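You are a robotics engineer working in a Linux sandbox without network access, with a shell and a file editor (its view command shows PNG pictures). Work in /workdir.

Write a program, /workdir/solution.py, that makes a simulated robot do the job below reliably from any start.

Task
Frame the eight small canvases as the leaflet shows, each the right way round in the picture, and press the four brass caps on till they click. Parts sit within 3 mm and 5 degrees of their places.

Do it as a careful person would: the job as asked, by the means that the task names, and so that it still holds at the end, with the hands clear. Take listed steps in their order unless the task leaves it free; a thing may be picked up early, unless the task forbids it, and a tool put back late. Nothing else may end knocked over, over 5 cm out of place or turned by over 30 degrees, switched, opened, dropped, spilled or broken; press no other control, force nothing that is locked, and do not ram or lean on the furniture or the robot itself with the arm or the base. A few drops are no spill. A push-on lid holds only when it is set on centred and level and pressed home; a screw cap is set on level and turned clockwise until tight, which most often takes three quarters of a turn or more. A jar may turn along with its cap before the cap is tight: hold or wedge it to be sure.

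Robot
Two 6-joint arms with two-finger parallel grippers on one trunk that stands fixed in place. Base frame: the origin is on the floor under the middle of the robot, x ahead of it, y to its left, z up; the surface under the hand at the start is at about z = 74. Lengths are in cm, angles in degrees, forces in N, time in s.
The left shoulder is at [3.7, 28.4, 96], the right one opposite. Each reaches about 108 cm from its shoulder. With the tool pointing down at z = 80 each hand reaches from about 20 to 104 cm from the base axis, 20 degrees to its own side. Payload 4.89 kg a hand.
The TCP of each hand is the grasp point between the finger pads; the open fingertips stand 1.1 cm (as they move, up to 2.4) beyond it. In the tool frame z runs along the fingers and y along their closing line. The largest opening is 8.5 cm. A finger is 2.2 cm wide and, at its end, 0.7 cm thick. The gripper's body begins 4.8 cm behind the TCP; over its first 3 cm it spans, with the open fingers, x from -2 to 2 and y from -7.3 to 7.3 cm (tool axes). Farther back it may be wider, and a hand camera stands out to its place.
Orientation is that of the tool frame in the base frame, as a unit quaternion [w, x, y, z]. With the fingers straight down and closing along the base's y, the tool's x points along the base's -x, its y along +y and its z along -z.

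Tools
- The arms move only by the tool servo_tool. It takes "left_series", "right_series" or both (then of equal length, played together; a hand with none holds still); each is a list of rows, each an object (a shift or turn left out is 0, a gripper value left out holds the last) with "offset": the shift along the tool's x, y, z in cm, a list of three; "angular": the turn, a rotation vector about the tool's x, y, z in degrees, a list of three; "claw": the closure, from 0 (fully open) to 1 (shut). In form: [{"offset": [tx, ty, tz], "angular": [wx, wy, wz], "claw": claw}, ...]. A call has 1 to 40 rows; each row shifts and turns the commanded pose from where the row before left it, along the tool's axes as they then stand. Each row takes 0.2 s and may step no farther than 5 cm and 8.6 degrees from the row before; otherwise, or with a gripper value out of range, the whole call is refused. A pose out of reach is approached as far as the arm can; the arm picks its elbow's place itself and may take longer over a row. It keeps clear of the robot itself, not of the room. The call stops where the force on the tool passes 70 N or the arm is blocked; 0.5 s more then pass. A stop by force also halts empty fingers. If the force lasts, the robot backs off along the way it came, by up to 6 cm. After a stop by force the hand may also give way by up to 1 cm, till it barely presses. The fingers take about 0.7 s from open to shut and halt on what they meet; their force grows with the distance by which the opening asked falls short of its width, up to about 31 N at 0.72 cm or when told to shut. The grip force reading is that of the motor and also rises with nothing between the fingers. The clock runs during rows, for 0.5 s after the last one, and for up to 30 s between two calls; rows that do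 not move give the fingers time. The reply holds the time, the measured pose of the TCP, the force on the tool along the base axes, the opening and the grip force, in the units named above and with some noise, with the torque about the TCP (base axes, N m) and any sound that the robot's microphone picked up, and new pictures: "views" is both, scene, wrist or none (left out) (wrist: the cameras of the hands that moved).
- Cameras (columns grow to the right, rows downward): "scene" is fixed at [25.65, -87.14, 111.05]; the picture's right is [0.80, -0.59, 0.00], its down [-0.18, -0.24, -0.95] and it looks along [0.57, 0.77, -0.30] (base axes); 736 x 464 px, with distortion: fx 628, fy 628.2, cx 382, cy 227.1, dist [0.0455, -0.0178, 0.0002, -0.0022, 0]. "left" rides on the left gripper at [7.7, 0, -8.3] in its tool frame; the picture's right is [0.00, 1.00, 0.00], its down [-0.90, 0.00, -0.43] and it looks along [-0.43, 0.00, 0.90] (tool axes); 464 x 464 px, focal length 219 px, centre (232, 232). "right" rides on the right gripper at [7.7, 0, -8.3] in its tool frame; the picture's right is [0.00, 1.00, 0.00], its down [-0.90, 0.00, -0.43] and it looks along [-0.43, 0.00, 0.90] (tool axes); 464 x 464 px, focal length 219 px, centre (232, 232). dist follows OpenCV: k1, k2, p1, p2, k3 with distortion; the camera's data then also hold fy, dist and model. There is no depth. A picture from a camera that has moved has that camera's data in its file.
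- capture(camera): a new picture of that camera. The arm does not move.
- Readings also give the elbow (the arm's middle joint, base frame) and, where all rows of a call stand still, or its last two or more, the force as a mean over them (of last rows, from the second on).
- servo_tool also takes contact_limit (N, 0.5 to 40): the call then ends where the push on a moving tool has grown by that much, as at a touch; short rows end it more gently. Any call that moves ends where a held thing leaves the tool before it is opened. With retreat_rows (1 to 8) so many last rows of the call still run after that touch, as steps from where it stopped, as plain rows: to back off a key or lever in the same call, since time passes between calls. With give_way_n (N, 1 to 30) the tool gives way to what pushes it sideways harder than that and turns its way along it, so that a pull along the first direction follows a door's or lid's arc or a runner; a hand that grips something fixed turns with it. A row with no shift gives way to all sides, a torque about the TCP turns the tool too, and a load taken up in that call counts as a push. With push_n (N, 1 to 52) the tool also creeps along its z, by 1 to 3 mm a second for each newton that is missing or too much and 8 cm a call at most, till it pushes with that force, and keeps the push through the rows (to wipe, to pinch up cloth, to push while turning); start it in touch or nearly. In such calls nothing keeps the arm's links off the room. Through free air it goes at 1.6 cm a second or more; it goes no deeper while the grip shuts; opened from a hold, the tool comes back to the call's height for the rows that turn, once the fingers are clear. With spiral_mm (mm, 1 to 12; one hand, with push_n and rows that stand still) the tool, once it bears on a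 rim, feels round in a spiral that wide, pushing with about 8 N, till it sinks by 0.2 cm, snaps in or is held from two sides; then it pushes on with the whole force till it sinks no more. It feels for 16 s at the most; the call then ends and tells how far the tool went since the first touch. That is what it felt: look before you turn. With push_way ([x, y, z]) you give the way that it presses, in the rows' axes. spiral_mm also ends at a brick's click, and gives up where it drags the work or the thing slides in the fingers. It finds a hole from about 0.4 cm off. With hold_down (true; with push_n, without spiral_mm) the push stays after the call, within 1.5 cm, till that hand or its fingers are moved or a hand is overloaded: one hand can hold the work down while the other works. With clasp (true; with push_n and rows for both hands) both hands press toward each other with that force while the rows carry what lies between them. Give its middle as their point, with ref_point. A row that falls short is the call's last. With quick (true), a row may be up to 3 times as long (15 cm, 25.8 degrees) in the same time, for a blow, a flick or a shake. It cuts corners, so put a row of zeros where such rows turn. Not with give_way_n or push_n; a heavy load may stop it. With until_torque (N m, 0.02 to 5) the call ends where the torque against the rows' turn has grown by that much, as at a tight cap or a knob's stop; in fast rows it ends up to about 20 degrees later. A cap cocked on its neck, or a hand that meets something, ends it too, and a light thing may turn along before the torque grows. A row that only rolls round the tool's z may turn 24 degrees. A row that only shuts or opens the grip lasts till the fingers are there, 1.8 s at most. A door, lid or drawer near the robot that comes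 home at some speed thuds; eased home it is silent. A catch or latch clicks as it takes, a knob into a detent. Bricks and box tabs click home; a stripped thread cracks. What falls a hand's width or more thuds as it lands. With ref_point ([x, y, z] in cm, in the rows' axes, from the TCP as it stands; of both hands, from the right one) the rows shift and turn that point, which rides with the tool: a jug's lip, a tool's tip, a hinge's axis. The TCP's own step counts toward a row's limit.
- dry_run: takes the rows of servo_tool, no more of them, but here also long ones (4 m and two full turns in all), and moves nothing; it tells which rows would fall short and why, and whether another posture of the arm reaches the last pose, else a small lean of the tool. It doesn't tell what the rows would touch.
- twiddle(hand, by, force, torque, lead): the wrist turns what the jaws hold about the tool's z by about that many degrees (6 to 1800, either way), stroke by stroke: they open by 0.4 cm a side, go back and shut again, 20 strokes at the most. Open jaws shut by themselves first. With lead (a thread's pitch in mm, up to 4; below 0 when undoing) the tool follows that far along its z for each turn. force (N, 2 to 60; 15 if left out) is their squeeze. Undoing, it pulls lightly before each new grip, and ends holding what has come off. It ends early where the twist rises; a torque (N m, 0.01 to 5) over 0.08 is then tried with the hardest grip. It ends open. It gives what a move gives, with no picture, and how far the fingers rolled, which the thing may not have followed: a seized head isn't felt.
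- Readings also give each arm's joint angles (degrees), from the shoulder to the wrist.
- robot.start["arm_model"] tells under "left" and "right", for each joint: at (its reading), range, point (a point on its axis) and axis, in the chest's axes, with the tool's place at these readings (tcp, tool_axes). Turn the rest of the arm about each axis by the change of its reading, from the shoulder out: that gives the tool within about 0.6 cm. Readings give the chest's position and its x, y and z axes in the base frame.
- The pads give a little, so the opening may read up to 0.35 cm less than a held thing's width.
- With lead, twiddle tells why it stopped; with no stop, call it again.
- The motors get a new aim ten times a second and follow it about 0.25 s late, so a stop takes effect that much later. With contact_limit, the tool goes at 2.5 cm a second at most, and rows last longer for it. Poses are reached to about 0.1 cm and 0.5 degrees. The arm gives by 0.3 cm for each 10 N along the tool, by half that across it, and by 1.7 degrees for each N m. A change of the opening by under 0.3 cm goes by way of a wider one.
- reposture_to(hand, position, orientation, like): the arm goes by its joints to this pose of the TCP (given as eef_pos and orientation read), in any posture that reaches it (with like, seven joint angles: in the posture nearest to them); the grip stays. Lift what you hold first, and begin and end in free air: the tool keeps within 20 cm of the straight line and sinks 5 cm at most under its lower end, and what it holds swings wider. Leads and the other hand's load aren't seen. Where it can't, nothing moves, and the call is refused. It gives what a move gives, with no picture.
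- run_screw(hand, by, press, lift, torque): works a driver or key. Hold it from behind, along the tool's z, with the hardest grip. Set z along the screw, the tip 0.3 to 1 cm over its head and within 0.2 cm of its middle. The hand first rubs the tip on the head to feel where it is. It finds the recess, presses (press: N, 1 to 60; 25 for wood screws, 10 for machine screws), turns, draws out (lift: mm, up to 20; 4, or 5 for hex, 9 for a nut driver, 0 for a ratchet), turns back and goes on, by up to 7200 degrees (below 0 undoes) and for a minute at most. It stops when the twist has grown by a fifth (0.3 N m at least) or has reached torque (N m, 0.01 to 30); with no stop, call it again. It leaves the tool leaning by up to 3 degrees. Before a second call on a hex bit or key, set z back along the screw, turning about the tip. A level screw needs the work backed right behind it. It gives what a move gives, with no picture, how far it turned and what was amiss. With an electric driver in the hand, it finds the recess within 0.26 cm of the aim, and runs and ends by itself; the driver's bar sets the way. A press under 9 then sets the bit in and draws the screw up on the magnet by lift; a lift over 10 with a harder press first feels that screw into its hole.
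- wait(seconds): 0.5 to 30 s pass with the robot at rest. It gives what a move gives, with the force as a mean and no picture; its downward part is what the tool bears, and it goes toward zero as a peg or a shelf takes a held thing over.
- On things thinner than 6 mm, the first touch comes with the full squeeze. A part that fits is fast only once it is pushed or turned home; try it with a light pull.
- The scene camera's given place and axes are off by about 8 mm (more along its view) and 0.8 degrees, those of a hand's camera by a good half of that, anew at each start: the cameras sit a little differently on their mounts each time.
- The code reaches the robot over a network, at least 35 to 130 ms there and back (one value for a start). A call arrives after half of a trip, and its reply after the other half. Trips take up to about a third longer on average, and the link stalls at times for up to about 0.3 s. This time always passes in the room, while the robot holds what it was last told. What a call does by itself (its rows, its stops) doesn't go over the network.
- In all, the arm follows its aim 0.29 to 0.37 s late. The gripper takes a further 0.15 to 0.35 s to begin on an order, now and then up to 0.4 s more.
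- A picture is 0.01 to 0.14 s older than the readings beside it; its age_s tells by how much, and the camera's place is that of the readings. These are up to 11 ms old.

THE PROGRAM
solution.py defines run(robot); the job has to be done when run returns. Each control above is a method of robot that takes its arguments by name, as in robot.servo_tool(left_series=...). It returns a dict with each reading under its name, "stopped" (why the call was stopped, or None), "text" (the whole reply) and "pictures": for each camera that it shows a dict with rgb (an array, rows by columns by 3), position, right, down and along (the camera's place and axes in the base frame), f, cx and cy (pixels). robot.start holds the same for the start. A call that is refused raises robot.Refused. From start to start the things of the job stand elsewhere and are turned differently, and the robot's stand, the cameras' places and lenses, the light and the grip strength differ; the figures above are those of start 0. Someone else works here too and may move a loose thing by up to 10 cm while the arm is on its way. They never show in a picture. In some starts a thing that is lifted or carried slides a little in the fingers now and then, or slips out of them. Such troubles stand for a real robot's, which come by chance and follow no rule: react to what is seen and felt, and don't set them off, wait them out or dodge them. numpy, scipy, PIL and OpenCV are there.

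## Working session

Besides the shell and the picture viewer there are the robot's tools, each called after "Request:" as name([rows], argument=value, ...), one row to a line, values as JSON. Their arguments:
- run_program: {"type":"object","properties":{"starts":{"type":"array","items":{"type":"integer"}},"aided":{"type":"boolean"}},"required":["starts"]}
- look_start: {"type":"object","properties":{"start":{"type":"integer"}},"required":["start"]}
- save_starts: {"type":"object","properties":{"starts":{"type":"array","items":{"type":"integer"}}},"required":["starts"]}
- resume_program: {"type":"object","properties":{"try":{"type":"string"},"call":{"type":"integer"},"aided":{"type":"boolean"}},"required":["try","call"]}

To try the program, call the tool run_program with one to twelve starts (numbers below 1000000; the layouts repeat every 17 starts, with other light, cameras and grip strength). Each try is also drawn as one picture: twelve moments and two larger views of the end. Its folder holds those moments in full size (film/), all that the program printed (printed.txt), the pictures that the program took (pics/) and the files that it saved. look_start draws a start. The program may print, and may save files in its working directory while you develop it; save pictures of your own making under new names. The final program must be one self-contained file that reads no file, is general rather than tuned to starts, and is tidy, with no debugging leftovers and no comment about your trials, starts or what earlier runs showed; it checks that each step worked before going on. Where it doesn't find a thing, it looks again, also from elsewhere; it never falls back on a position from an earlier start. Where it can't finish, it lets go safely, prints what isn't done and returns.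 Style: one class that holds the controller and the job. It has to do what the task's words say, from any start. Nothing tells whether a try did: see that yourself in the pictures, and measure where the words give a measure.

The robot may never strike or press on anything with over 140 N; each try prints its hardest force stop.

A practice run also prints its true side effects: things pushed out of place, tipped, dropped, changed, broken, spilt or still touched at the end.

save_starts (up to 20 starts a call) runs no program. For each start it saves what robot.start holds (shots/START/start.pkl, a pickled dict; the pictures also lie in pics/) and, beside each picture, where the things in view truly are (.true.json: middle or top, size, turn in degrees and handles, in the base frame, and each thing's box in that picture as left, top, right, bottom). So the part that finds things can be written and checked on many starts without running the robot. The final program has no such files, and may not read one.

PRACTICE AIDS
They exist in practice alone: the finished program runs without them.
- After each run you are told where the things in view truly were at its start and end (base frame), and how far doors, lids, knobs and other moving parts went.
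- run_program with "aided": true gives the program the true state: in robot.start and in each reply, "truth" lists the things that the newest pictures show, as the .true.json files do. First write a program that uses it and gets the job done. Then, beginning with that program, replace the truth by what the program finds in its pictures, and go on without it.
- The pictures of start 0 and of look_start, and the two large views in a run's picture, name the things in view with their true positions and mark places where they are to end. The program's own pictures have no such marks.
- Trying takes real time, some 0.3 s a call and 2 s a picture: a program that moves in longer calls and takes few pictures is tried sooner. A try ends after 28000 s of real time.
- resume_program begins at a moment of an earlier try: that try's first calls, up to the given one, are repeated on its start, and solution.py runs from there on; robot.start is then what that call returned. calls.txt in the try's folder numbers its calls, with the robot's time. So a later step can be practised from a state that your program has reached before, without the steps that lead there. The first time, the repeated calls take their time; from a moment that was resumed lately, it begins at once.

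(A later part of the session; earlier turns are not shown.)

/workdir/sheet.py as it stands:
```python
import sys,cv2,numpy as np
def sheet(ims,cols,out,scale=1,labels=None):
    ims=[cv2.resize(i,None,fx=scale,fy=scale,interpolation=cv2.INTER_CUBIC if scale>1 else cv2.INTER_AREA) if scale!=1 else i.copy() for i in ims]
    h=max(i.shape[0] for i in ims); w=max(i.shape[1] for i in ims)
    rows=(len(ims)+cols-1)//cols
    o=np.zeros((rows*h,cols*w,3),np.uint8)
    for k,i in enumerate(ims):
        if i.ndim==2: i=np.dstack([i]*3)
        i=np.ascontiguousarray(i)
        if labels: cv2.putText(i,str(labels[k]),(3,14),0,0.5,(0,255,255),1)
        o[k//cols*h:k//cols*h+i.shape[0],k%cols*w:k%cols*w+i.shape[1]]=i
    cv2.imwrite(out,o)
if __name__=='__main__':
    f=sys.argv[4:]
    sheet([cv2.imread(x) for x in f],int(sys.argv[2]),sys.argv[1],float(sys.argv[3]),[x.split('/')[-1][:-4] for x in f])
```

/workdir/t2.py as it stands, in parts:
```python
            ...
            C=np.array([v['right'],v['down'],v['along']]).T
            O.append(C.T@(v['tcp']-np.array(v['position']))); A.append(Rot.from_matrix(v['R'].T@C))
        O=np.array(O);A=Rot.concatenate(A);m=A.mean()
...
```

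View /workdir/v/a.png

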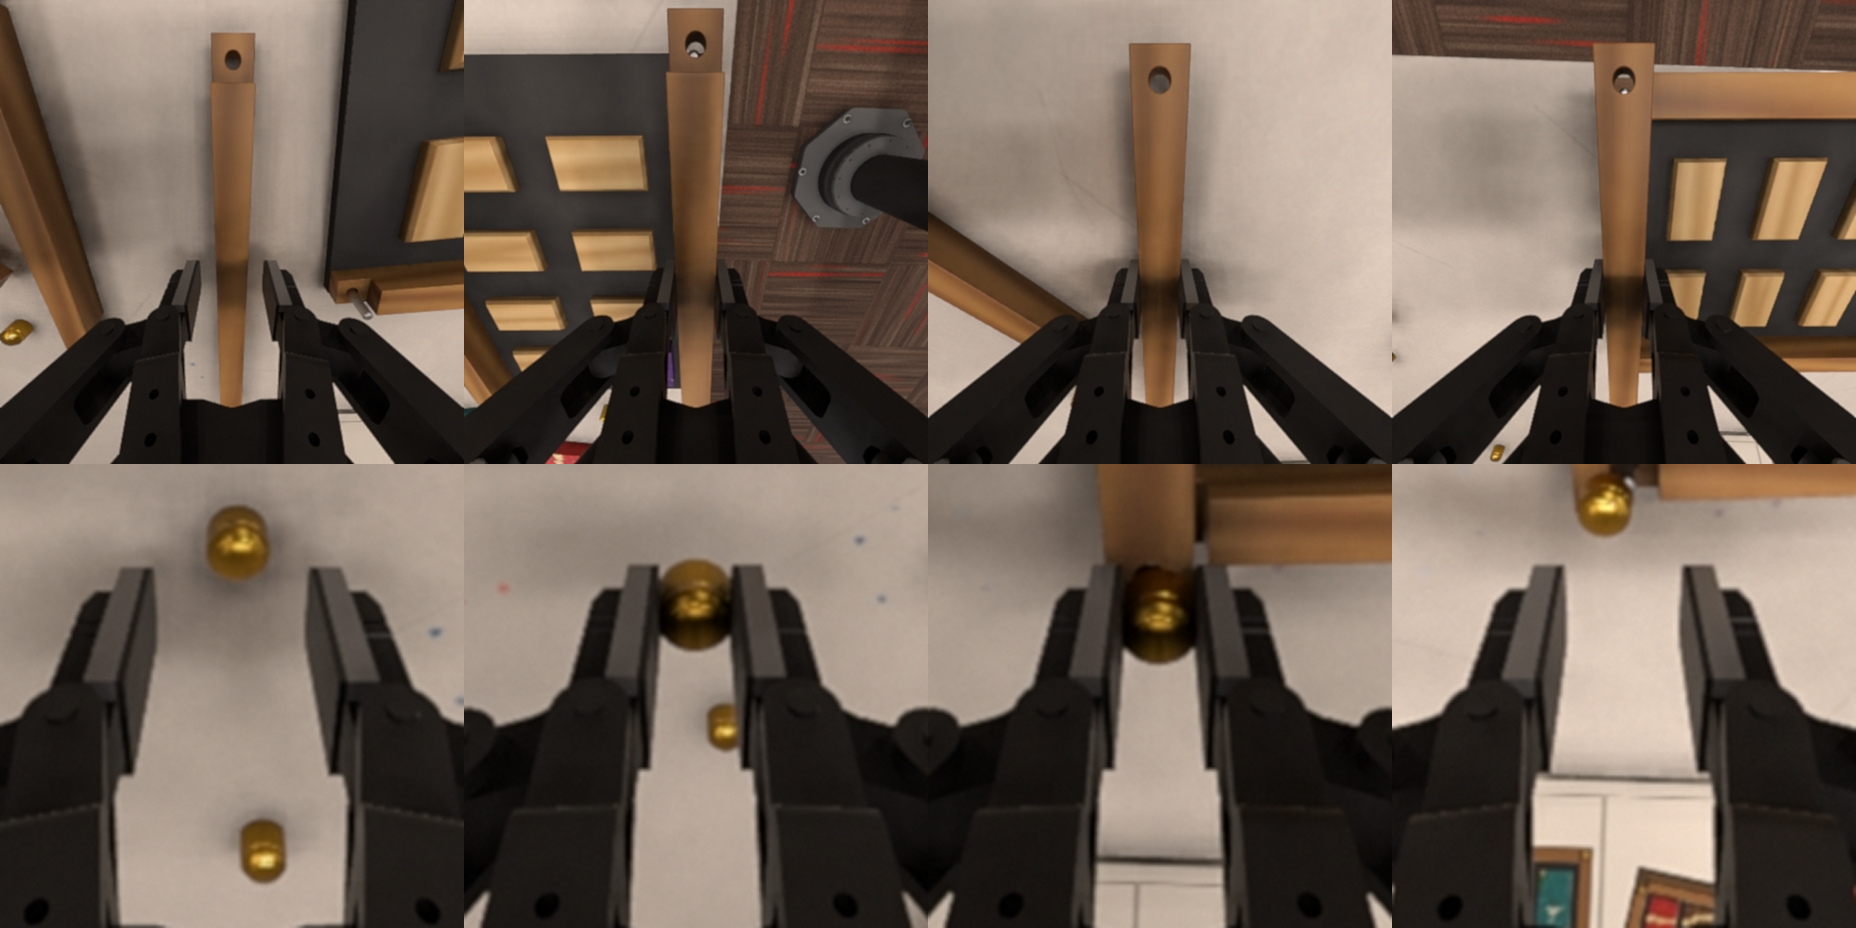

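```bash
mkdir -p /workdir/dev && cd /workdir/dev && cat > a_head.py <<'E'
"""Frame eight mini canvases on their backing board and press the corner caps on.

Lengths are in cm, angles in degrees. A pose is a 4 x 4 matrix in the base frame. A thing's
own frame has its origin under its middle, z up and, for the board and rails, x lengthwise.
"""
from itertools import product
from types import SimpleNamespace

import cv2
import numpy as np
from scipy.spatial import ConvexHull, cKDTree
from scipy.spatial.transform import Rotation

TABLE = 74.0
SIDES = {'left': 1, 'right': -1}

# The kit.
BOARD = (30.9, 23.1, 1.1)
BLOCK = (3.2, 5.7, 0.9)
CANVAS = (5.1, 7.6, 1.6)
RAILS = {'long rail': (30.9, 2.0, 2.4), 'short rail': (23.1, 2.0, 2.4)}
CAP = (1.7, 1.7, 1.6)
SLOTS = [(x, y) for y in (4.45, -4.45) for x in (-9.6, -3.2, 3.2, 9.6)]
PINS = [(x, y) for x in (-14.45, 14.45) for y in (-10.55, 10.55)]
PIN_TOP = 4.4

# The picture in reading order, and the order in which the leaflet lays it.
COLOURS = ['blue', 'yellow', 'orange', 'purple', 'teal', 'green', 'brown', 'red']
LAYING = ['purple', 'orange', 'yellow', 'blue', 'red', 'brown', 'green', 'teal']

# How things look where the table looks white.
PAINTS = {
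    'table': (0.9, 0.9, 0.9), 'board': (0.26, 0.26, 0.27), 'hole': (0.3, 0.3, 0.3),
    'block': (0.9, 0.75, 0.52), 'rail': (0.7, 0.5, 0.3), 'brass': (0.55, 0.4, 0.12),
    'steel': (0.5, 0.5, 0.5),
    'blue': (0.17, 0.3, 0.75), 'yellow': (0.98, 0.85, 0.2), 'orange': (1.0, 0.5, 0.14),
    'purple': (0.45, 0.23, 0.65), 'teal': (0.14, 0.6, 0.62), 'green': (0.25, 0.6, 0.28),
    'brown': (0.52, 0.35, 0.22), 'red': (0.82, 0.18, 0.18),
    'white': (1.0, 1.0, 1.0), 'cream': (1.0, 0.9, 0.68), 'dark': (0.18, 0.2, 0.25),
}
E
cat > b_geo.py <<'E'


# ---------------------------------------------------------------- geometry

def flat(x=0.0, y=0.0, z=0.0, yaw=0.0):
    """The level pose at a point, turned about z."""
    c, s = np.cos(np.radians(yaw)), np.sin(np.radians(yaw))
    return np.array([[c, -s, 0, x], [s, c, 0, y], [0, 0, 1, z], [0, 0, 0, 1.0]])


def framed(place, axes):
    pose = np.eye(4)
    pose[:3, :3], pose[:3, 3] = axes, place
    return pose


def stepped(step):
    """The pose made of a shift and a rotation vector, six numbers in all."""
    return framed(step[:3], Rotation.from_rotvec(np.array(step[3:], float), degrees=True).as_matrix())


def step_between(first, second):
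    """The shift and rotation vector, in the first pose's axes, that lead to the second."""
    step = inverse(first) @ second
    return np.r_[step[:3, 3], Rotation.from_matrix(step[:3, :3]).as_rotvec(degrees=True)]


def inverse(pose):
    return framed(-pose[:3, 3] @ pose[:3, :3], pose[:3, :3].T)


def carried(pose, points):
    return np.asarray(points) @ pose[:3, :3].T + pose[:3, 3]


def raised(pose, by):
    return flat(z=by) @ pose


def yaw_of(pose):
    return np.degrees(np.arctan2(pose[1, 0] - pose[0, 1], pose[0, 0] + pose[1, 1]))


def tilt_of(pose):
    return np.degrees(np.arccos(np.clip(pose[2, 2], -1, 1)))


def wrapped(angle):
    return (angle + 180) % 360 - 180


def unit(vectors):
    return vectors / (np.linalg.norm(vectors, axis=-1, keepdims=True) + 1e-12)


def corners(low, high):
    return np.array(list(product(*zip(low, high))), float)


def slab(size, x=0.0, y=0.0, z=0.0):
    """The corners of a box that stands on the given point."""
    length, width, height = size
    return corners((x - length / 2, y - width / 2, z), (x + length / 2, y + width / 2, z + height))


def ring(radius, x, y, z, count=16):
    angles = np.arange(count) * 2 * np.pi / count
    return np.c_[x + radius * np.cos(angles), y + radius * np.sin(angles), np.full(count, z)]


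# ---------------------------------------------------------------- models of the parts

def ridge_points(points, spacing=0.2):
    """Rows of (point, direction, two face normals) along the edges of a convex solid."""
    hull = ConvexHull(points)
    rows = []
    for face, others in enumerate(hull.neighbors):
        for corner, other in enumerate(others):
            normals = hull.equations[[face, other], :3]
            if face < other and normals[0] @ normals[1] < 0.9999:
                a, b = points[np.delete(hull.simplices[face], corner)]
                length = np.linalg.norm(b - a)
                count = int(np.clip(length / spacing, 1, 60))
                ends = min(0.15 / length, 0.3)
                shares = ends + (1 - 2 * ends) * (np.arange(count) + 0.5) / count
                rows += [[a + share * (b - a), unit(b - a), *normals] for share in shares]
    return np.array(rows)


def new_thing(name, kind, size, solids, holes=()):
    """A thing made of convex solids, each given as (corner points, paint)."""
    ridges = [(ridge_points(points), index) for index, (points, paint) in enumerate(solids)
              if paint != 'steel']
    for x, z, index in holes:
        out = ring(1.0, 0, 0, 0, 24)
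        up = np.tile((0, 0, 1.0), (24, 1))
        rim = np.stack([(x, 0, z) + 0.39 * out, np.cross(up, out), up, -up - 0.01 * out], 1)
        ridges.append((rim, -1 - index))
    return SimpleNamespace(
        name=name, kind=kind, size=np.array(size), pose=None, seat=None, face=None,
        low=np.array([points.min(0) for points, _ in solids]),
        high=np.array([points.max(0) for points, _ in solids]),
        paints=np.array([PAINTS[paint] for _, paint in solids]),
        ridges=np.concatenate([rows for rows, _ in ridges]),
        owners=np.concatenate([np.full(len(rows), index) for rows, index in ridges]))


def new_board():
    length, width, height = BLOCK
    solids = [(slab(BOARD), 'board')]
    for x, y in SLOTS:
        foot = slab((length, width, height - 0.25), x, y, BOARD[2])
        crown = slab((length - 0.5, width - 0.5, height), x, y, BOARD[2])
        solids.append((np.r_[foot, crown], 'block'))
    solids += [(slab((0.55, 0.55, PIN_TOP - BOARD[2]), x, y, BOARD[2]), 'steel') for x, y in PINS]
    return new_thing('board', 'board', BOARD, solids)


def new_canvas(colour):
    return new_thing(colour, 'canvas', CANVAS, [(slab(CANVAS), colour)])


def new_rail(name):
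    """A long rail has its half laps below, a short one above."""
    length, width, height = RAILS[name]
    lap = 0 if name == 'long rail' else height / 2
    solids = [(slab((length, width, height / 2), z=lap), 'rail'),
              (slab((length - 2 * width, width, height / 2), z=height / 2 - lap), 'rail')]
    holes = [(end * (length - width) / 2, lap + height / 2, 0) for end in (-1, 1)]
    return new_thing(name, 'rail', RAILS[name], solids, holes)


def new_cap():
    profile = [(0.85, 0.0), (0.85, 1.15), (0.7, 1.38), (0.4, 1.55), (0.1, 1.6)]
    points = np.concatenate([ring(radius, 0, 0, z, 24) for radius, z in profile])
    return new_thing('cap', 'cap', CAP, [(points, 'brass')])


def fingertip(gap):
    """How far the fingertips stand beyond the TCP at this opening."""
    return np.sqrt(5.75 ** 2 - (gap / 2 - 0.55) ** 2) - 3.3
E
cat > c_vis.py <<'E'


# ---------------------------------------------------------------- pictures

def project(view, points):
    """Pixels and depths of points in the base frame."""
    local = carried(inverse(view.pose), points)
    depth = np.maximum(local[..., 2], 0.05)
    return local[..., :2] / depth[..., None] * view.focal + view.centre, depth


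def rays_through(view, pixels):
    """Base-frame rays of unit depth."""
    local = np.concatenate([(pixels - view.centre) / view.focal, np.ones_like(pixels[..., :1])], -1)
    return local @ view.pose[:3, :3].T


def sample(image, pixels):
    return cv2.remap(image, np.clip(pixels, -99, 999).astype(np.float32), None, cv2.INTER_LINEAR)


def clear_of_hand(view):
    """1 where the picture shows the room, 0 where it shows the gripper or its own border."""
    mask = np.zeros(view.image.shape[:2], np.float32)
    mask[2:345, 2:-2] = 1
    half, tip = view.gap / 2, fingertip(view.gap)
    for side in (-1, 1):
        pad = corners((-1.25, side * (half - 0.12), tip - 4.2), (1.25, side * (half + 1.7), tip + 0.15))
        link = corners((-1.9, side * (half - 0.4), -5.0), (1.9, side * 7.3, tip - 3.3))
        for box in (pad, link):
            pixels = project(view, carried(view.tool, box))[0]
            cv2.fillConvexPoly(mask, cv2.convexHull(np.int32(pixels)), 0)
    return mask


def cast(eye, rays, things, own=None, owners=None):
    """Depth and paint of what each ray meets first. A ray passes through its own solid."""
    depth = np.full(len(rays), np.inf)
    paint = np.tile(PAINTS['table'], (len(rays), 1))
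    for thing in things:
        start = carried(inverse(thing.pose), eye)
        way = rays @ thing.pose[:3, :3] + 1e-9
        first, second = (thing.low[:, None] - start) / way, (thing.high[:, None] - start) / way
        enter, leave = np.minimum(first, second).max(2), np.maximum(first, second).min(2)
        enter[(enter > leave) | (enter < 0)] = np.inf
        if thing is own:
            enter[owners, np.arange(len(rays))] = np.inf
        nearer = enter.min(0) < depth
        depth[nearer] = enter.min(0)[nearer]
        paint[nearer] = thing.paints[enter.argmin(0)[nearer]]
    return depth, paint


def outline(view, thing, others):
    """The thing's visible outline: points, pixels, outward normals and expected colour steps."""
    eye = view.pose[:3, 3]
    points = carried(thing.pose, thing.ridges[:, 0])
    along, first, second = (thing.ridges[:, 1:] @ thing.pose[:3, :3].T).transpose(1, 0, 2)
    sight = points - eye
    pixels, depth = project(view, points)
    keep = ((sight * first).sum(1) * (sight * second).sum(1) < 0) & (depth > 2)
    keep &= sample(view.clear, pixels[None])[0] > 0.99
    points, pixels, depth, along, first, second, sight, owners = (
        values[keep] for values in (points, pixels, depth, along, first, second, sight, thing.owners))
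    if not len(points):
        return points, pixels, pixels, points
    across = np.cross(along, sight)
    across *= np.sign((across * (first + second)).sum(1))[:, None]
    normals = unit((across @ view.pose[:3, :3])[:, :2])
    in_hole = owners < 0
    owners = np.where(in_hole, -1 - owners, owners)
    hits = [cast(eye, rays_through(view, pixels + out * normals), [thing] + others, thing, owners)
            for out in (0.0, 1.0, 3.5)]
    behind = np.where(in_hole[:, None], PAINTS['hole'], hits[1][1])
    steps = behind - thing.paints[owners]
    keep = (hits[0][0] > depth - 0.15) & (np.linalg.norm(steps, axis=1) > 0.15)
    keep &= in_hole | (hits[1][1] == hits[2][1]).all(1)
    return points[keep], pixels[keep], normals[keep], unit(steps[keep])


def edge_offsets(view, pixels, normals, steps, reach):
    """How far along its normal each expected edge really lies, and how strong it is."""
    out = np.arange(-reach - 2.25, reach + 2.3, 0.5)
    lines = pixels[:, None] + normals[:, None] * out[:, None]
    sideways = (normals[:, ::-1] * (1, -1))[:, None]
    profile = sum(sample(view.image, lines + k * sideways) for k in (-1, 0, 1)) / 3
    profile = np.einsum('nkc,nc->nk', profile, steps)
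    clear = sample(view.clear, lines) > 0.99
    rise = (profile[:, 3:] - profile[:, :-3]) * (clear[:, 3:] & clear[:, :-3])
    out = (out[3:] + out[:-3]) / 2
    peak = (rise * np.exp(-0.5 * (out / reach) ** 2) * (abs(out) <= reach)).argmax(1)
    strength = rise[np.arange(len(rise)), peak]
    weight = np.maximum(rise - 0.5 * strength[:, None], 0) * (abs(out - out[peak, None]) <= 1.5)
    return (weight @ out) / (weight.sum(1) + 1e-9), strength


def edge_terms(view, thing, others, reach):
    """Offsets of the outline, their weights and their derivatives by the thing's and camera's pose."""
    points, pixels, normals, steps = outline(view, thing, others)
    if not len(points):
        return np.zeros(0), np.zeros(0), np.zeros((0, 12))
    offsets, strength = edge_offsets(view, pixels, normals, steps, reach)
    local = carried(inverse(view.pose), points)
    slope = np.c_[normals, -(normals * local[:, :2]).sum(1) / local[:, 2]] * view.focal / local[:, 2:]
    own_slope = slope @ view.pose[:3, :3].T @ thing.pose[:3, :3]
    own_points = carried(inverse(thing.pose), points)
    slopes = np.c_[own_slope, np.radians(np.cross(own_points, own_slope)),
                   -slope, -np.radians(np.cross(local, slope))]
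    return offsets, np.clip((strength - 0.03) / 0.07, 0, 1), slopes


def robust_step(offsets, weights, slopes, reach, drift, slack):
    """One Gauss-Newton step that discounts stray edges and keeps the drift within the slack."""
    prior = 1 / np.square(slack)
    step = np.zeros(len(slack))
    for scale in (1.0, 0.5, 0.25, 0.25):
        trust = weights / (1 + ((offsets - slopes @ step) / (scale * reach)) ** 2) ** 2
        normal = slopes.T @ (slopes * trust[:, None]) + np.diag(prior)
        step = np.linalg.solve(normal, slopes.T @ (trust * offsets) - prior * drift)
    return step, np.sqrt(np.diag(np.linalg.inv(normal)))


def fit_outline(thing, start, views, others, slack, reaches=(8, 5, 3, 2, 2)):
    """Moves a model from a starting pose onto its edges in the pictures.

    The result tells the pose, which share of the visible outline was found (support), how many
    outline points were visible (seen) and how uncertain each part of the pose remains (spread).
    """
    model = SimpleNamespace(**vars(thing))
    model.pose = start
    for reach in reaches:
        terms = [edge_terms(view, model, others, reach) for view in views]
        offsets, weights, slopes = (np.concatenate(values) for values in zip(*terms))
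        step, spread = robust_step(offsets, weights, slopes[:, :6], reach,
                                   step_between(start, model.pose), slack)
        model.pose = model.pose @ stepped(step)
    found = (abs(offsets - slopes[:, :6] @ step) < 1) & (weights > 0.3)
    return SimpleNamespace(pose=model.pose, support=found.sum() / max(len(found), 1),
                           seen=len(found), spread=spread)
E
cat > mk.sh <<'E'
cd /workdir/dev && cat a_head.py b_geo.py c_vis.py $(ls d_*.py e_*.py f_*.py g_*.py 2>/dev/null) > src.py
E
sh mk.sh
cat > off.py <<'E'
import os; os.environ['OMP_NUM_THREADS']='1'; os.environ['OPENBLAS_NUM_THREADS']='1'
import sys,pickle,time; sys.path.insert(0,'/workdir')
from src import *
from sheet import sheet
np.set_printoptions(precision=3,suppress=True,linewidth=170)
NOM=np.array([[0,1,0],[-.9023,0,-.4311],[-.4311,0,.9023]]).T
STARTS=[0,1,3,4,5,7,8,9,10,11,14,15]
def white_of(ims):
    px=np.concatenate([i[:250:4,::4].reshape(-1,3) for i in ims]).astype(float)
    b=px.min(1); m=b>0.75*np.percentile(b,95)
    return np.median(px[m],0)
def mkview(s,white,mount=np.eye(4),mode='cam'):
    C=np.array([s['right'],s['down'],s['along']]).T; u,_,vt=np.linalg.svd(C); C=u@vt
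    p=np.array(s['position'])
    if mode=='tcp': p=s['tcp']+C@NOM.T@np.array([7.7,0,-8.3])
    v=SimpleNamespace(hand=s['cam'],image=(s['rgb']/white).astype(np.float32),given=framed(p,C),focal=s['f'],centre=np.array([s['cx'],s['cy']])-.5,gap=s['gap'],tool=framed(s['tcp'],s['R']),truth=s['truth'],rgb=s['rgb'])
    v.pose=v.given@mount; v.clear=clear_of_hand(v); return v
def load(st,mode='cam'):
    S=pickle.load(open(f'/workdir/runs/008_start{st}/shots.pkl','rb')); V={}
    for h in SIDES:
        s=[x for x in S if x['cam']==h][:14]; w=white_of([x['rgb'] for x in s[:4]])
        V[h]=[mkview(x,w,mode=mode) for x in s]
    T={}
    for x in S:
        for t in x['truth'] or []: T[(t['name'],tuple(t['centre']))]=t
    return V,list(T.values())
def tpose(t): return flat(t['centre'][0],t['centre'][1],t['foot_top_z'][0],t['yaw'])
def draw(v,things,sc=1,mask=True):
    im=np.clip(v.image*215,0,255).astype(np.uint8)[...,::-1].copy()
    if mask: im[v.clear<.5,2]+=25
    im=cv2.resize(im,None,fx=sc,fy=sc,interpolation=cv2.INTER_CUBIC)
    for t in things:
        P,px,n,st=outline(v,t,[o for o in things if o is not t])
        if not len(P): continue
        o,s=edge_offsets(v,px,n,st,2)
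        for p,oo,ss in zip(px,o,s):
            x,y=np.round((p+.5)*sc-.5).astype(int); cv2.circle(im,(x,y),0 if sc<2 else 1,(0,255,0) if abs(oo)<1 and ss>.05 else (255,0,255),-1)
    return im
E
cat > t_cal.py <<'E'
from off import *
def calib(board,views,extra=False,zs=.01):
    mount=np.eye(4); start=board.pose.copy(); bias=0
    for reach in (10,8,5,3,2,2,2):
        for v in views: v.pose=v.given@mount
        T=[edge_terms(v,board,[],reach) for v in views]
        o,w,J=(np.concatenate(x) for x in zip(*T))
        step,sp=robust_step(o,w,J,reach,np.r_[step_between(start,board.pose),step_between(np.eye(4),mount)],np.array([3,3,zs,.01,.01,10,1,1,1,1.5,1.5,1.5]))
        board.pose=board.pose@stepped(step[:6]); mount=mount@stepped(step[6:])
    for v in views: v.pose=v.given@mount
    r=o-J@step; ok=(abs(r)<1)&(w>.3)
    return mount,ok.mean(),r[ok].std()
if __name__=='__main__':
  for st in STARTS[:6]:
    for mode in('cam','tcp'):
        V,T=load(st,mode)
        for h in SIDES:
            b=new_board(); b.pose=tpose([t for t in T if 'board' in t['name']][0]); t0=time.time()
            m,f,sd=calib(b,V[h][4:])
            D=np.array([step_between(b.pose,fit_outline(b,b.pose,[v],[],np.array([1,1,.001,.001,.001,3]),(2,2)).pose)[[0,1,5]] for v in V[h][4:]])
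            print(st,mode,h[0],step_between(np.eye(4),m),'%.2f %.2f'%(f,sd),b.pose[:2,3],'%.2f'%yaw_of(b.pose),'view sd',D.std(0),'%.1fs'%(time.time()-t0))
        if st==0 and mode=='cam': sheet([draw(v,[b]) for v in V['right'][4:12]],4,'/workdir/v/a.png')
E
python t_cal.py
```

```text
0 cam l [-0.407  0.432  0.593 -0.18   0.808  0.632] 0.76 0.51 [81.308 -1.615] -88.44 view sd [0.017 0.023 0.119] 1.3s
0 cam r [-0.096  0.176  0.075  0.703  0.324  0.144] 0.72 0.47 [81.34  -1.726] -88.46 view sd [0.013 0.021 0.051] 1.3s
0 tcp l [-0.404  0.438  0.591 -0.171  0.771  0.714] 0.75 0.50 [81.312 -1.66 ] -88.50 view sd [0.019 0.02  0.112] 1.3s
0 tcp r [-0.082  0.14   0.175  0.69   0.287  0.096] 0.71 0.48 [81.279 -1.638] -88.44 view sd [0.011 0.022 0.051] 1.3s
1 cam l [ 0.348 -0.333 -1.871  0.114  0.051 -0.058] 0.78 0.51 [84.175 -4.062] -153.97 view sd [0.014 0.024 0.081] 1.4s
1 cam r [ 0.182 -0.194  0.56  -0.313  0.12  -0.2  ] 0.72 0.45 [84.129 -3.979] -154.01 view sd [0.018 0.013 0.091] 1.3s
1 tcp l [ 0.359 -0.295 -1.017  0.202  0.022 -0.113] 0.79 0.50 [84.165 -4.03 ] -153.94 view sd [0.005 0.018 0.097] 1.3s
1 tcp r [ 0.238 -0.156  0.618 -0.177  0.007 -0.267] 0.74 0.48 [84.183 -4.018] -153.99 view sd [0.02  0.012 0.108] 1.2s
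3 cam l [ 0.353  0.21   0.056 -0.209  0.239 -0.146] 0.73 0.50 [82.927 14.498] -91.56 view sd [0.013 0.022 0.052] 1.2s
3 cam r [ 0.018 -0.    -0.051  0.224  0.005  0.672] 0.73 0.46 [82.875 14.67 ] -91.79 view sd [0.01  0.016 0.115] 1.6s
3 tcp l [ 0.311  0.188  0.04  -0.253  0.314 -0.04 ] 0.73 0.51 [82.914 14.556] -91.67 view sd [0.019 0.025 0.073] 1.6s
3 tcp r [ 0.052 -0.025  0.043  0.256 -0.034  0.624] 0.73 0.45 [82.926 14.612] -91.80 view sd [0.01  0.018 0.085] 1.3s
4 cam l [-0.252 -0.021  0.218  0.264  0.167  0.355] 0.75 0.45 [80.96   4.716] -22.06 view sd [0.01  0.017 0.092] 1.4s
4 cam r [ 0.278  0.094  0.51  -0.042 -0.029  0.613] 0.82 0.49 [80.839  4.698] -22.12 view sd [0.015 0.02  0.071] 1.3s
4 tcp l [-0.245 -0.036  0.224  0.222  0.135  0.336] 0.76 0.46 [80.922  4.688] -22.07 view sd [0.012 0.022 0.082] 1.2s
4 tcp r [ 0.332  0.092  0.56  -0.033 -0.093  0.418] 0.80 0.48 [80.905  4.733] -21.97 view sd [0.009 0.022 0.056] 1.3s
5 cam l [ 0.102  0.03   0.6    0.07  -0.303 -0.185] 0.75 0.51 [84.443 -4.542] -17.12 view sd [0.012 0.023 0.089] 1.4s
5 cam r [-0.046  0.116  0.281  0.216  0.475 -0.102] 0.79 0.50 [84.425 -4.406] -17.24 view sd [0.011 0.014 0.093] 1.8s
5 tcp l [ 0.089  0.018  0.601  0.028 -0.267 -0.137] 0.74 0.51 [84.478 -4.511] -17.15 view sd [0.008 0.029 0.096] 1.8s
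5 tcp r [ 0.007  0.103  0.366  0.228  0.41  -0.258] 0.77 0.50 [84.459 -4.489] -17.13 view sd [0.014 0.017 0.086] 1.4s
7 cam l [-0.061  0.182 -0.281 -0.031  0.158  0.32 ] 0.79 0.49 [82.424 12.042] 174.17 view sd [0.016 0.018 0.069] 1.4s
7 cam r [-0.321  0.057  0.029  0.569 -0.457 -0.517] 0.81 0.51 [82.279 12.039] 174.43 view sd [0.011 0.01  0.055] 1.7s
7 tcp l [-0.081  0.216 -0.262  0.035  0.171  0.25 ] 0.79 0.49 [82.39  12.056] 174.27 view sd [0.018 0.017 0.078] 1.3s
7 tcp r [-0.322  0.026  0.113  0.554 -0.412 -0.319] 0.80 0.50 [82.406 12.067] 174.26 view sd [0.014 0.02  0.059] 1.5s
```

View /workdir/v/a.png

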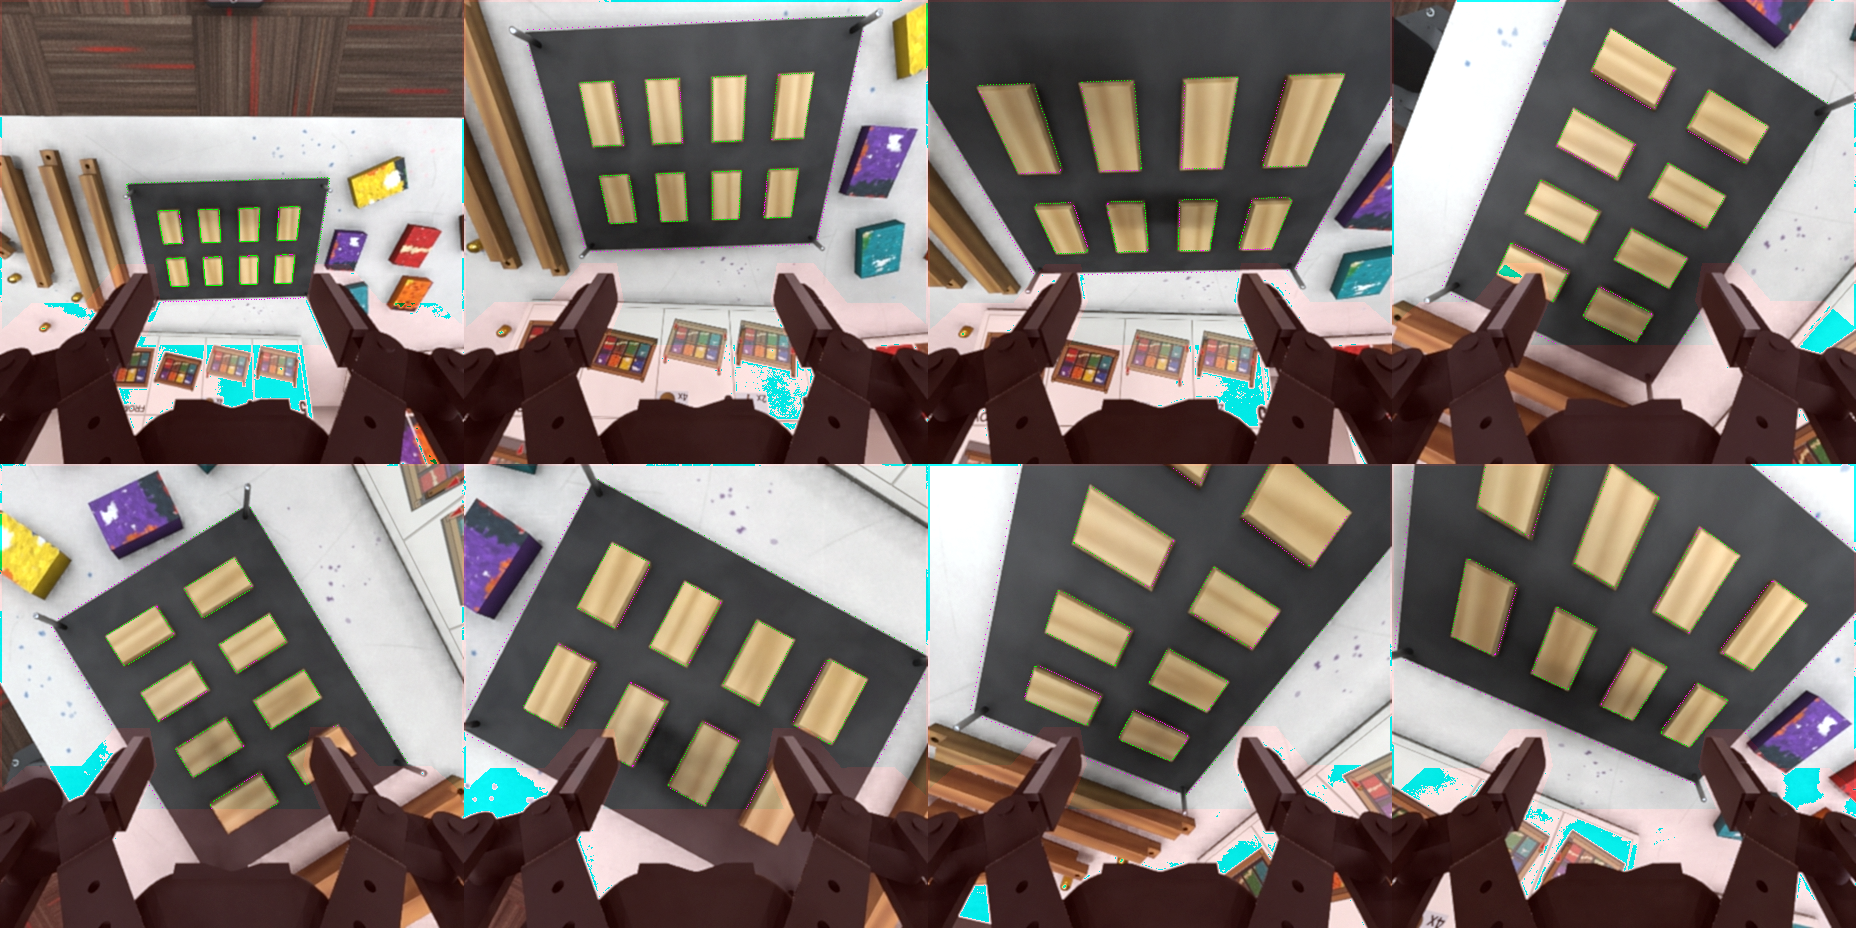

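```bash
cd /workdir/dev && sed -i 's/if mask: im\[v.clear<.5,2\]+=25/if mask: im[v.clear<.5,:2]\/\/=2/' off.py && python - <<'E'
s=open('off.py').read()
s=s.replace("    v=SimpleNamespace(hand","    if mode=='tool': C=s['R']@NOM; p=s['tcp']+s['R']@np.array([7.7,0,-8.3])\n    v=SimpleNamespace(hand")
open('off.py','w').write(s)
E
cat > t_dim.py <<'E'
from off import *
import src
names='L W H bL bW bH cw ch px py bias f'.split()
def mk(p):
    L,W,H,bL,bW,bH,cw,ch,px,py=p[:10]
    so=[(slab((L,W,H)),'board')]
    for j in(.5,-.5):
        for i in(-1.5,-.5,.5,1.5):
            so.append((np.r_[slab((bL,bW,bH-ch),i*px,j*py,H),slab((bL-2*cw,bW-2*cw,bH),i*px,j*py,H)],'block'))
    so+=[(slab((0.55,0.55,3.3),x,y,H),'steel') for x,y in PINS]
    return new_thing('board','board',BOARD,so)
def terms(v,b,p,reach):
    P,px,n,st=outline(v,b,[])
    o,s=edge_offsets(v,px,n,st,reach)
    _,w,J=edge_terms(v,b,[],reach)
    q=carried(inverse(b.pose),P); g=J[:,:3]
    L,W,H,bL,bW,bH,cw,ch,ppx,ppy=p[:10]
    base=(abs(q[:,0])>13)|(abs(q[:,1])>10); blk=~base
    ci=np.round(q[:,0]/ppx-.5)+.5; cj=np.sign(q[:,1])*.5
    u=q[:,0]-ci*ppx; vv=q[:,1]-cj*ppy; z=q[:,2]
    top=z>H+bH-1e-3; mid=(z>H+bH-ch-1e-3)&~top
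    ex=(abs(u)>bL/2-cw-1e-3)*np.sign(u); ey=(abs(vv)>bW/2-cw-1e-3)*np.sign(vv)
    D=np.c_[base*g[:,0]*q[:,0]/L, base*g[:,1]*q[:,1]/W, g[:,2]*np.where(base,z/H,1),
      blk*g[:,0]*u/bL, blk*g[:,1]*vv/bW, blk*(top|mid)*g[:,2], -1.*blk*top*(g[:,0]*ex+g[:,1]*ey), -1.*blk*mid*g[:,2],
      blk*g[:,0]*ci, blk*g[:,1]*cj, np.where(base,-1,1), ((px-v.centre)*n).sum(1)/218.8]
    ty=np.where(base,np.where(z>.5,1,0),np.where(top,4,np.where(mid,3,2)))
    return o-np.where(base,-1,1)*p[10],w,J,D,ty
mode=sys.argv[1]; gam=float(sys.argv[2])
p=np.array([30.9,23.1,1.1,3.2,5.7,.9,.25,.25,6.4,8.9,0,218.8])
data=[]
for st in STARTS[:7]:
    V,T=load(st,mode)
    for h in SIDES:
        for v in V[h]: v.image=v.image**gam
        data.append([V[h][5:],tpose([t for t in T if 'board' in t['name']][0]),np.eye(4)])
for reach in (10,6,4,3,2,2,2,2):
    b=mk(p); A=np.diag(1/np.array([.3,.3,.1,.3,.3,.3,.3,.3,.2,.2,1,2 if len(sys.argv)>3 else 1e-3])**2); y=np.zeros(12); keep=[];R=[];TY=[]
    for d in data:
        b.pose=d[1]
        for v in d[0]: v.pose=v.given@d[2]; v.focal=p[11]
        o,w,J,D,ty=(np.concatenate(x) for x in zip(*[terms(v,b,p,reach) for v in d[0]]))
        tr=w/(1+(o/(.5*reach))**2)**2
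        N=J.T@(J*tr[:,None])+np.diag(1/np.array([3,3,.001,.01,.01,10,1,1,1,1.5,1.5,1.5])**2); Ni=np.linalg.inv(N); B=J.T@(D*tr[:,None]); a=J.T@(tr*o)
        A+=D.T@(D*tr[:,None])-B.T@Ni@B; y+=D.T@(tr*o)-B.T@Ni@a; keep.append((Ni,B,a)); R.append(o[w>.3]);TY.append(ty[w>.3])
    dp=np.linalg.solve(A,y) if reach<6 else np.zeros(12); p=p+dp
    for d,(Ni,B,a) in zip(data,keep):
        s=Ni@(a-B@dp); d[1]=d[1]@stepped(s[:6]); d[2]=d[2]@stepped(s[6:])
    R=np.concatenate(R);TY=np.concatenate(TY)
print(mode,gam,dict(zip(names,np.round(p,3).tolist())))
print([(k,(TY==k).sum().item(),'%.2f %.2f'%(np.median(R[TY==k]),1.48*np.median(abs(R[TY==k])))) for k in range(5)])
print(np.array([np.r_[(a[1]-b[1])[:2,3],yaw_of(a[1])-yaw_of(b[1])] for a,b in zip(data[::2],data[1::2])]).T)
print(np.array([d[2][2,3] for d in data]))
E
(python t_dim.py tcp 1 & python t_dim.py tool 1; wait; python t_dim.py tool 2.2 & python t_dim.py tool 1 f; wait)
```

```text
tcp 1.0 {'L': 30.566, 'W': 22.848, 'H': 1.256, 'bL': 3.216, 'bW': 5.808, 'bH': 0.757, 'cw': 0.206, 'ch': 0.344, 'px': 6.456, 'py': 8.931, 'bias': 0.245, 'f': 218.8}
[(0, 64, '0.28 0.42'), (1, 19620, '-0.03 0.32'), (2, 41908, '-0.12 0.73'), (3, 39397, '0.01 0.37'), (4, 6472, '0.02 0.26')]
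[[ 0.02   0.008  0.001  0.011  0.01  -0.019 -0.02 ]
 [-0.021  0.002 -0.027 -0.022 -0.012 -0.015 -0.022]
 [-0.095  0.105  0.052  0.186  0.047  0.128  0.037]]
[ 0.527  0.038 -1.103  0.493 -0.05  -0.112  0.083  0.519  0.528  0.287 -0.352  0.061  0.372 -0.652]
tool 1.0 {'L': 30.547, 'W': 22.835, 'H': 1.265, 'bL': 3.219, 'bW': 5.807, 'bH': 0.748, 'cw': 0.206, 'ch': 0.344, 'px': 6.454, 'py': 8.93, 'bias': 0.24, 'f': 218.8}
[(0, 64, '0.22 0.33'), (1, 19617, '-0.02 0.35'), (2, 41025, '-0.11 0.72'), (3, 38583, '0.00 0.39'), (4, 6526, '0.02 0.25')]
[[ 0.02   0.004 -0.005  0.018  0.023 -0.039 -0.023]
 [-0.026  0.003 -0.031 -0.026 -0.019 -0.022 -0.021]
 [-0.061  0.067  0.263  0.06   0.241  0.182 -0.005]]
[ 0.528  0.046 -1.099  0.498 -0.053 -0.107  0.089  0.516  0.533  0.289 -0.355  0.07   0.382 -0.654]
tool 2.2 {'L': 30.523, 'W': 22.806, 'H': 1.256, 'bL': 3.102, 'bW': 5.673, 'bH': 0.791, 'cw': 0.148, 'ch': 0.215, 'px': 6.445, 'py': 8.952, 'bias': -0.138, 'f': 218.8}
[(0, 64, '0.08 0.15'), (1, 19632, '-0.04 0.40'), (2, 40257, '-0.38 1.20'), (3, 40201, '0.02 0.42'), (4, 3270, '0.01 0.20')]
[[ 0.008  0.015 -0.022  0.002  0.015 -0.044 -0.026]
 [-0.04  -0.011 -0.016 -0.02  -0.013 -0.03  -0.029]
 [ 0.178  0.223  0.243 -0.206 -0.032 -0.154  0.042]]
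[ 0.507  0.048 -1.081  0.504 -0.054 -0.103  0.089  0.527  0.545  0.295 -0.342  0.093  0.381 -0.65 ]
tool 1.0 {'L': 30.55, 'W': 22.838, 'H': 1.266, 'bL': 3.22, 'bW': 5.808, 'bH': 0.746, 'cw': 0.206, 'ch': 0.344, 'px': 6.454, 'py': 8.931, 'bias': 0.243, 'f': 218.713}
[(0, 64, '0.23 0.35'), (1, 19618, '-0.02 0.35'), (2, 41908, '-0.11 0.73'), (3, 39345, '0.00 0.39'), (4, 6526, '0.02 0.25')]
[[ 0.02   0.004 -0.005  0.018  0.023 -0.039 -0.023]
 [-0.025  0.003 -0.031 -0.026 -0.018 -0.022 -0.021]
 [-0.065  0.062  0.263  0.057  0.243  0.186 -0.006]]
[ 0.532  0.05  -1.093  0.503 -0.048 -0.102  0.094  0.521  0.538  0.294 -0.35   0.075  0.387 -0.649]
```

```bash
cd /workdir/dev && python - <<'E'
from off import *
S=pickle.load(open('/workdir/runs/005_start0/shots.pkl','rb'))
z=lambda i,x,y,w=116:cv2.resize((255*(S[i]['rgb'][y:y+w,x:x+w,::-1]/255.)**.7).astype(np.uint8),(580,580),interpolation=cv2.INTER_CUBIC)
sheet([z(4,300,100),z(4,60,200),z(4,0,200),z(1,60,130),z(2,110,250),z(14,70,200)],3,'/workdir/v/a.png')
E
```

```text
(no output)
```

View /workdir/v/a.png

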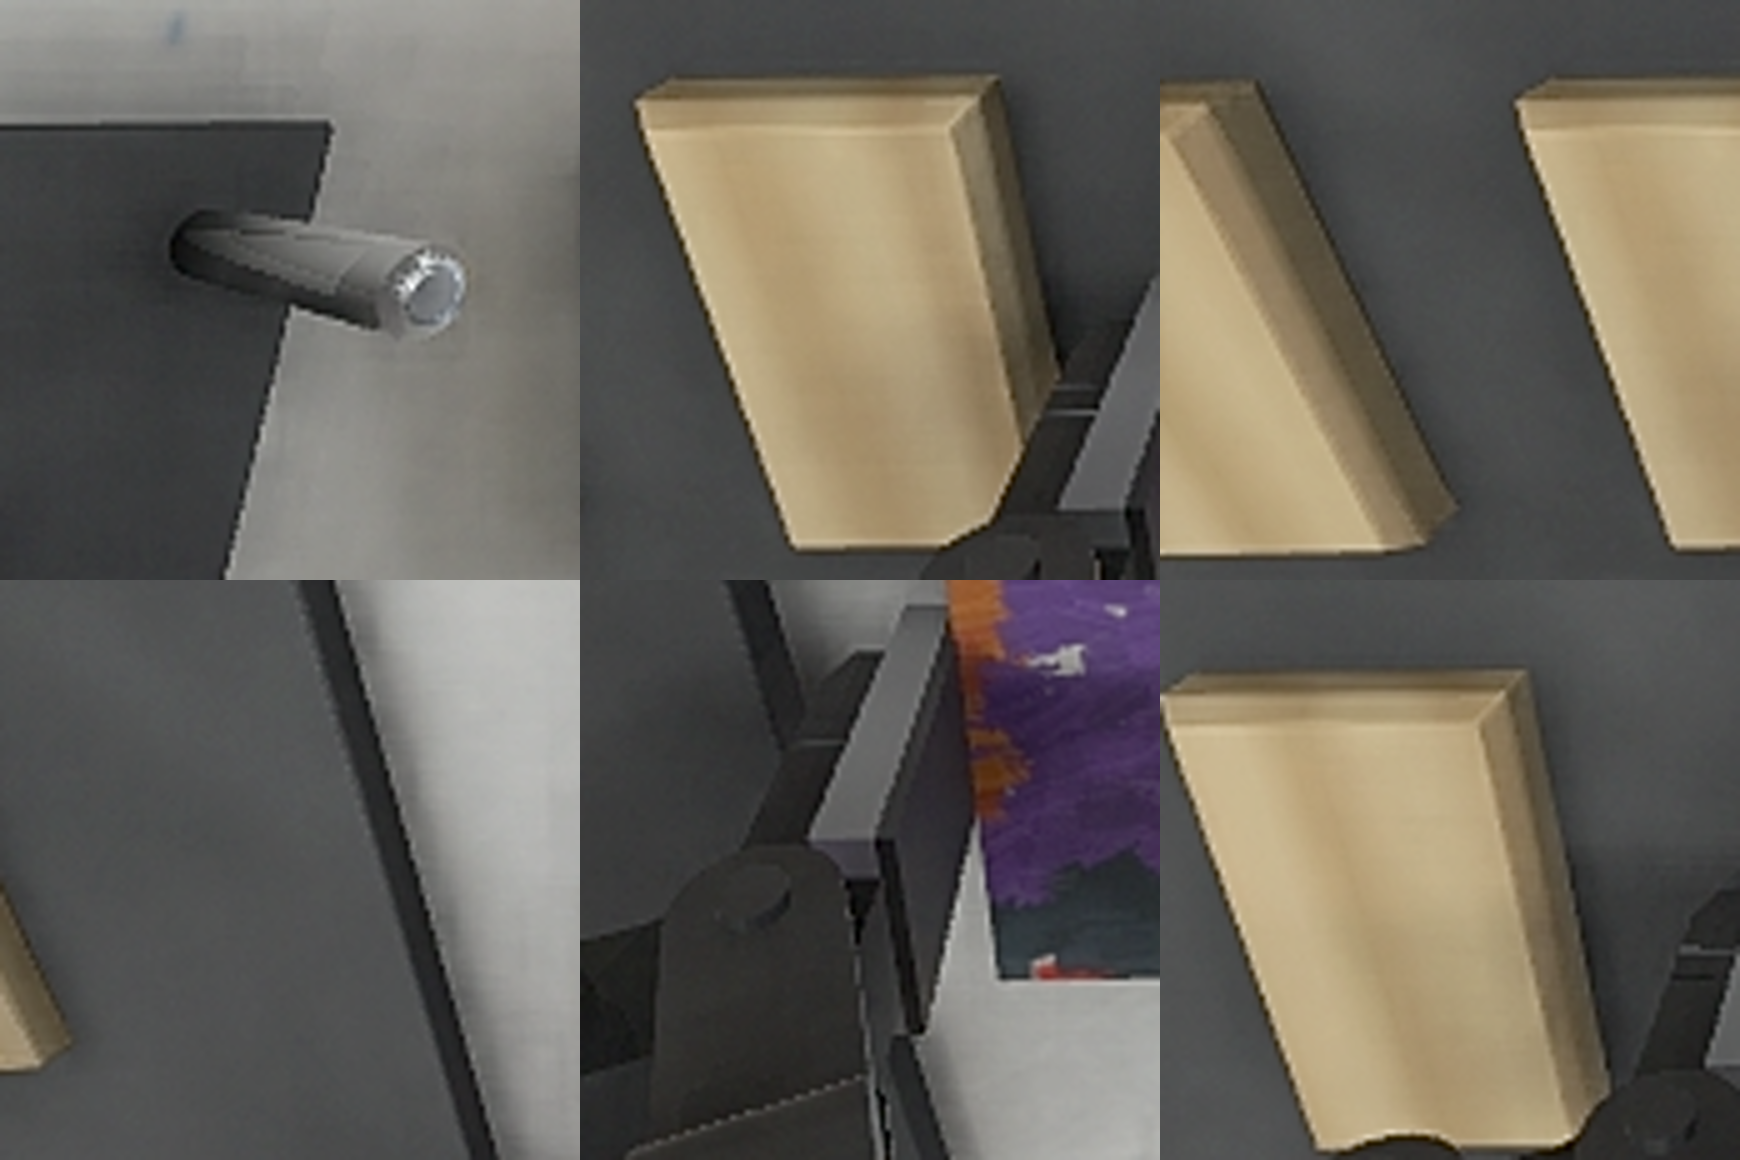

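```bash
cd /workdir/dev && python - <<'E'
s=open('t_dim.py').read()
s=s.replace("    return o-np.where","    w=w*(ty!=2)\n    return o-np.where").replace("for k in range(5)","for k in (0,1,3,4)")
s=s.replace("[30.9,23.1,1.1,3.2,5.7,.9,.25,.25,6.4,8.9,0,218.8]","[30.6,22.85,1.2,3.25,5.8,.8,.2,.4,6.45,8.93,0.2,218.8]").replace("STARTS[:7]","STARTS").replace("(10,6,4,3,2,2,2,2)","(12,10,6,4,3,2,2,2,2)")
open('t_dim.py','w').write(s)
E
(python t_dim.py tcp 1 & python t_dim.py tool 1; wait; python t_dim.py tcp 2.2 & python t_dim.py cam 1; wait)
```

```text
tcp 1.0 {'L': 30.799, 'W': 23.01, 'H': 1.058, 'bL': 3.305, 'bW': 5.811, 'bH': 0.955, 'cw': 0.164, 'ch': 0.297, 'px': 6.395, 'py': 8.897, 'bias': 0.054, 'f': 218.8}
[(0, 192, '-0.18 0.28'), (1, 33632, '-0.00 0.20'), (3, 63854, '0.00 0.32'), (4, 14492, '0.02 0.23')]
[[ 0.011 -0.    -0.003  0.003 -0.002 -0.005 -0.016 -0.023 -0.003  0.015  0.001 -0.018]
 [-0.004  0.005 -0.012 -0.013 -0.005 -0.006 -0.002 -0.011 -0.003 -0.002 -0.006  0.   ]
 [-0.104  0.124  0.07   0.044 -0.084  0.011 -0.04  -0.005  0.023  0.036 -0.106 -0.072]]
[ 0.561  0.068 -1.07   0.521 -0.013 -0.08   0.109  0.552  0.557  0.319 -0.324  0.094  0.405 -0.625 -0.122 -0.081 -0.158 -0.595  0.485  0.208 -0.654  0.707  0.987 -0.388]
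tool 1.0 {'L': 30.794, 'W': 23.008, 'H': 1.054, 'bL': 3.298, 'bW': 5.802, 'bH': 0.946, 'cw': 0.158, 'ch': 0.288, 'px': 6.394, 'py': 8.896, 'bias': 0.078, 'f': 218.799}
[(0, 192, '-0.21 0.32'), (1, 33636, '-0.00 0.24'), (3, 62478, '0.00 0.34'), (4, 14496, '0.02 0.24')]
[[ 0.014 -0.    -0.01   0.009  0.011 -0.025 -0.022 -0.012 -0.007  0.011 -0.012 -0.001]
 [-0.011  0.004 -0.018 -0.019 -0.01  -0.01  -0.006 -0.019 -0.     0.009 -0.006 -0.007]
 [-0.099  0.111  0.332 -0.076  0.123  0.029 -0.084 -0.049  0.108 -0.079 -0.135 -0.125]]
[ 0.569  0.078 -1.058  0.537 -0.01  -0.068  0.12   0.553  0.569  0.329 -0.311  0.114  0.419 -0.623 -0.116 -0.072 -0.153 -0.588  0.494  0.226 -0.648  0.719  0.994 -0.38 ]
tcp 2.2 {'L': 30.797, 'W': 23.013, 'H': 1.074, 'bL': 3.106, 'bW': 5.607, 'bH': 0.945, 'cw': 0.112, 'ch': 0.16, 'px': 6.409, 'py': 8.941, 'bias': 0.018, 'f': 218.799}
[(0, 192, '0.05 0.21'), (1, 33608, '0.01 0.19'), (3, 68245, '-0.01 0.33'), (4, 6091, '0.00 0.17')]
[[ 0.013  0.003 -0.009  0.007 -0.001 -0.007 -0.013 -0.021 -0.013  0.009 -0.001 -0.015]
 [ 0.004  0.001 -0.014  0.001  0.002 -0.005 -0.001 -0.021 -0.01  -0.001 -0.006  0.012]
 [-0.126  0.195  0.079  0.03  -0.077 -0.1   -0.024  0.033  0.115  0.021 -0.066 -0.044]]
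[ 0.567  0.072 -1.059  0.544 -0.016 -0.076  0.129  0.576  0.58   0.335 -0.3    0.111  0.413 -0.621 -0.114 -0.079 -0.159 -0.591  0.497  0.204 -0.653  0.707  0.998 -0.384]
cam 1.0 {'L': 30.832, 'W': 23.034, 'H': 1.009, 'bL': 3.312, 'bW': 5.821, 'bH': 0.968, 'cw': 0.176, 'ch': 0.314, 'px': 6.404, 'py': 8.908, 'bias': 0.049, 'f': 218.8}
[(0, 192, '-0.24 0.36'), (1, 33697, '-0.01 0.21'), (3, 64312, '-0.00 0.32'), (4, 14145, '0.02 0.22')]
[[-0.057  0.077  0.065  0.102  0.     0.127  0.095  0.152  0.102 -0.049  0.108 -0.074]
 [ 0.116 -0.076 -0.137  0.044 -0.124 -0.014 -0.107 -0.07   0.051 -0.068 -0.059 -0.114]
 [ 0.124  0.062 -0.018 -0.035  0.016 -0.221  0.065 -0.057 -0.178 -0.028 -0.034  0.076]]
[ 0.586  0.004 -1.896  0.472  0.011 -0.15   0.132  0.51   0.577  0.249 -0.31   0.043  0.433 -0.686 -0.101 -0.151 -0.153 -0.649  0.497  0.166 -0.642  0.647  1.013 -0.47 ]
```

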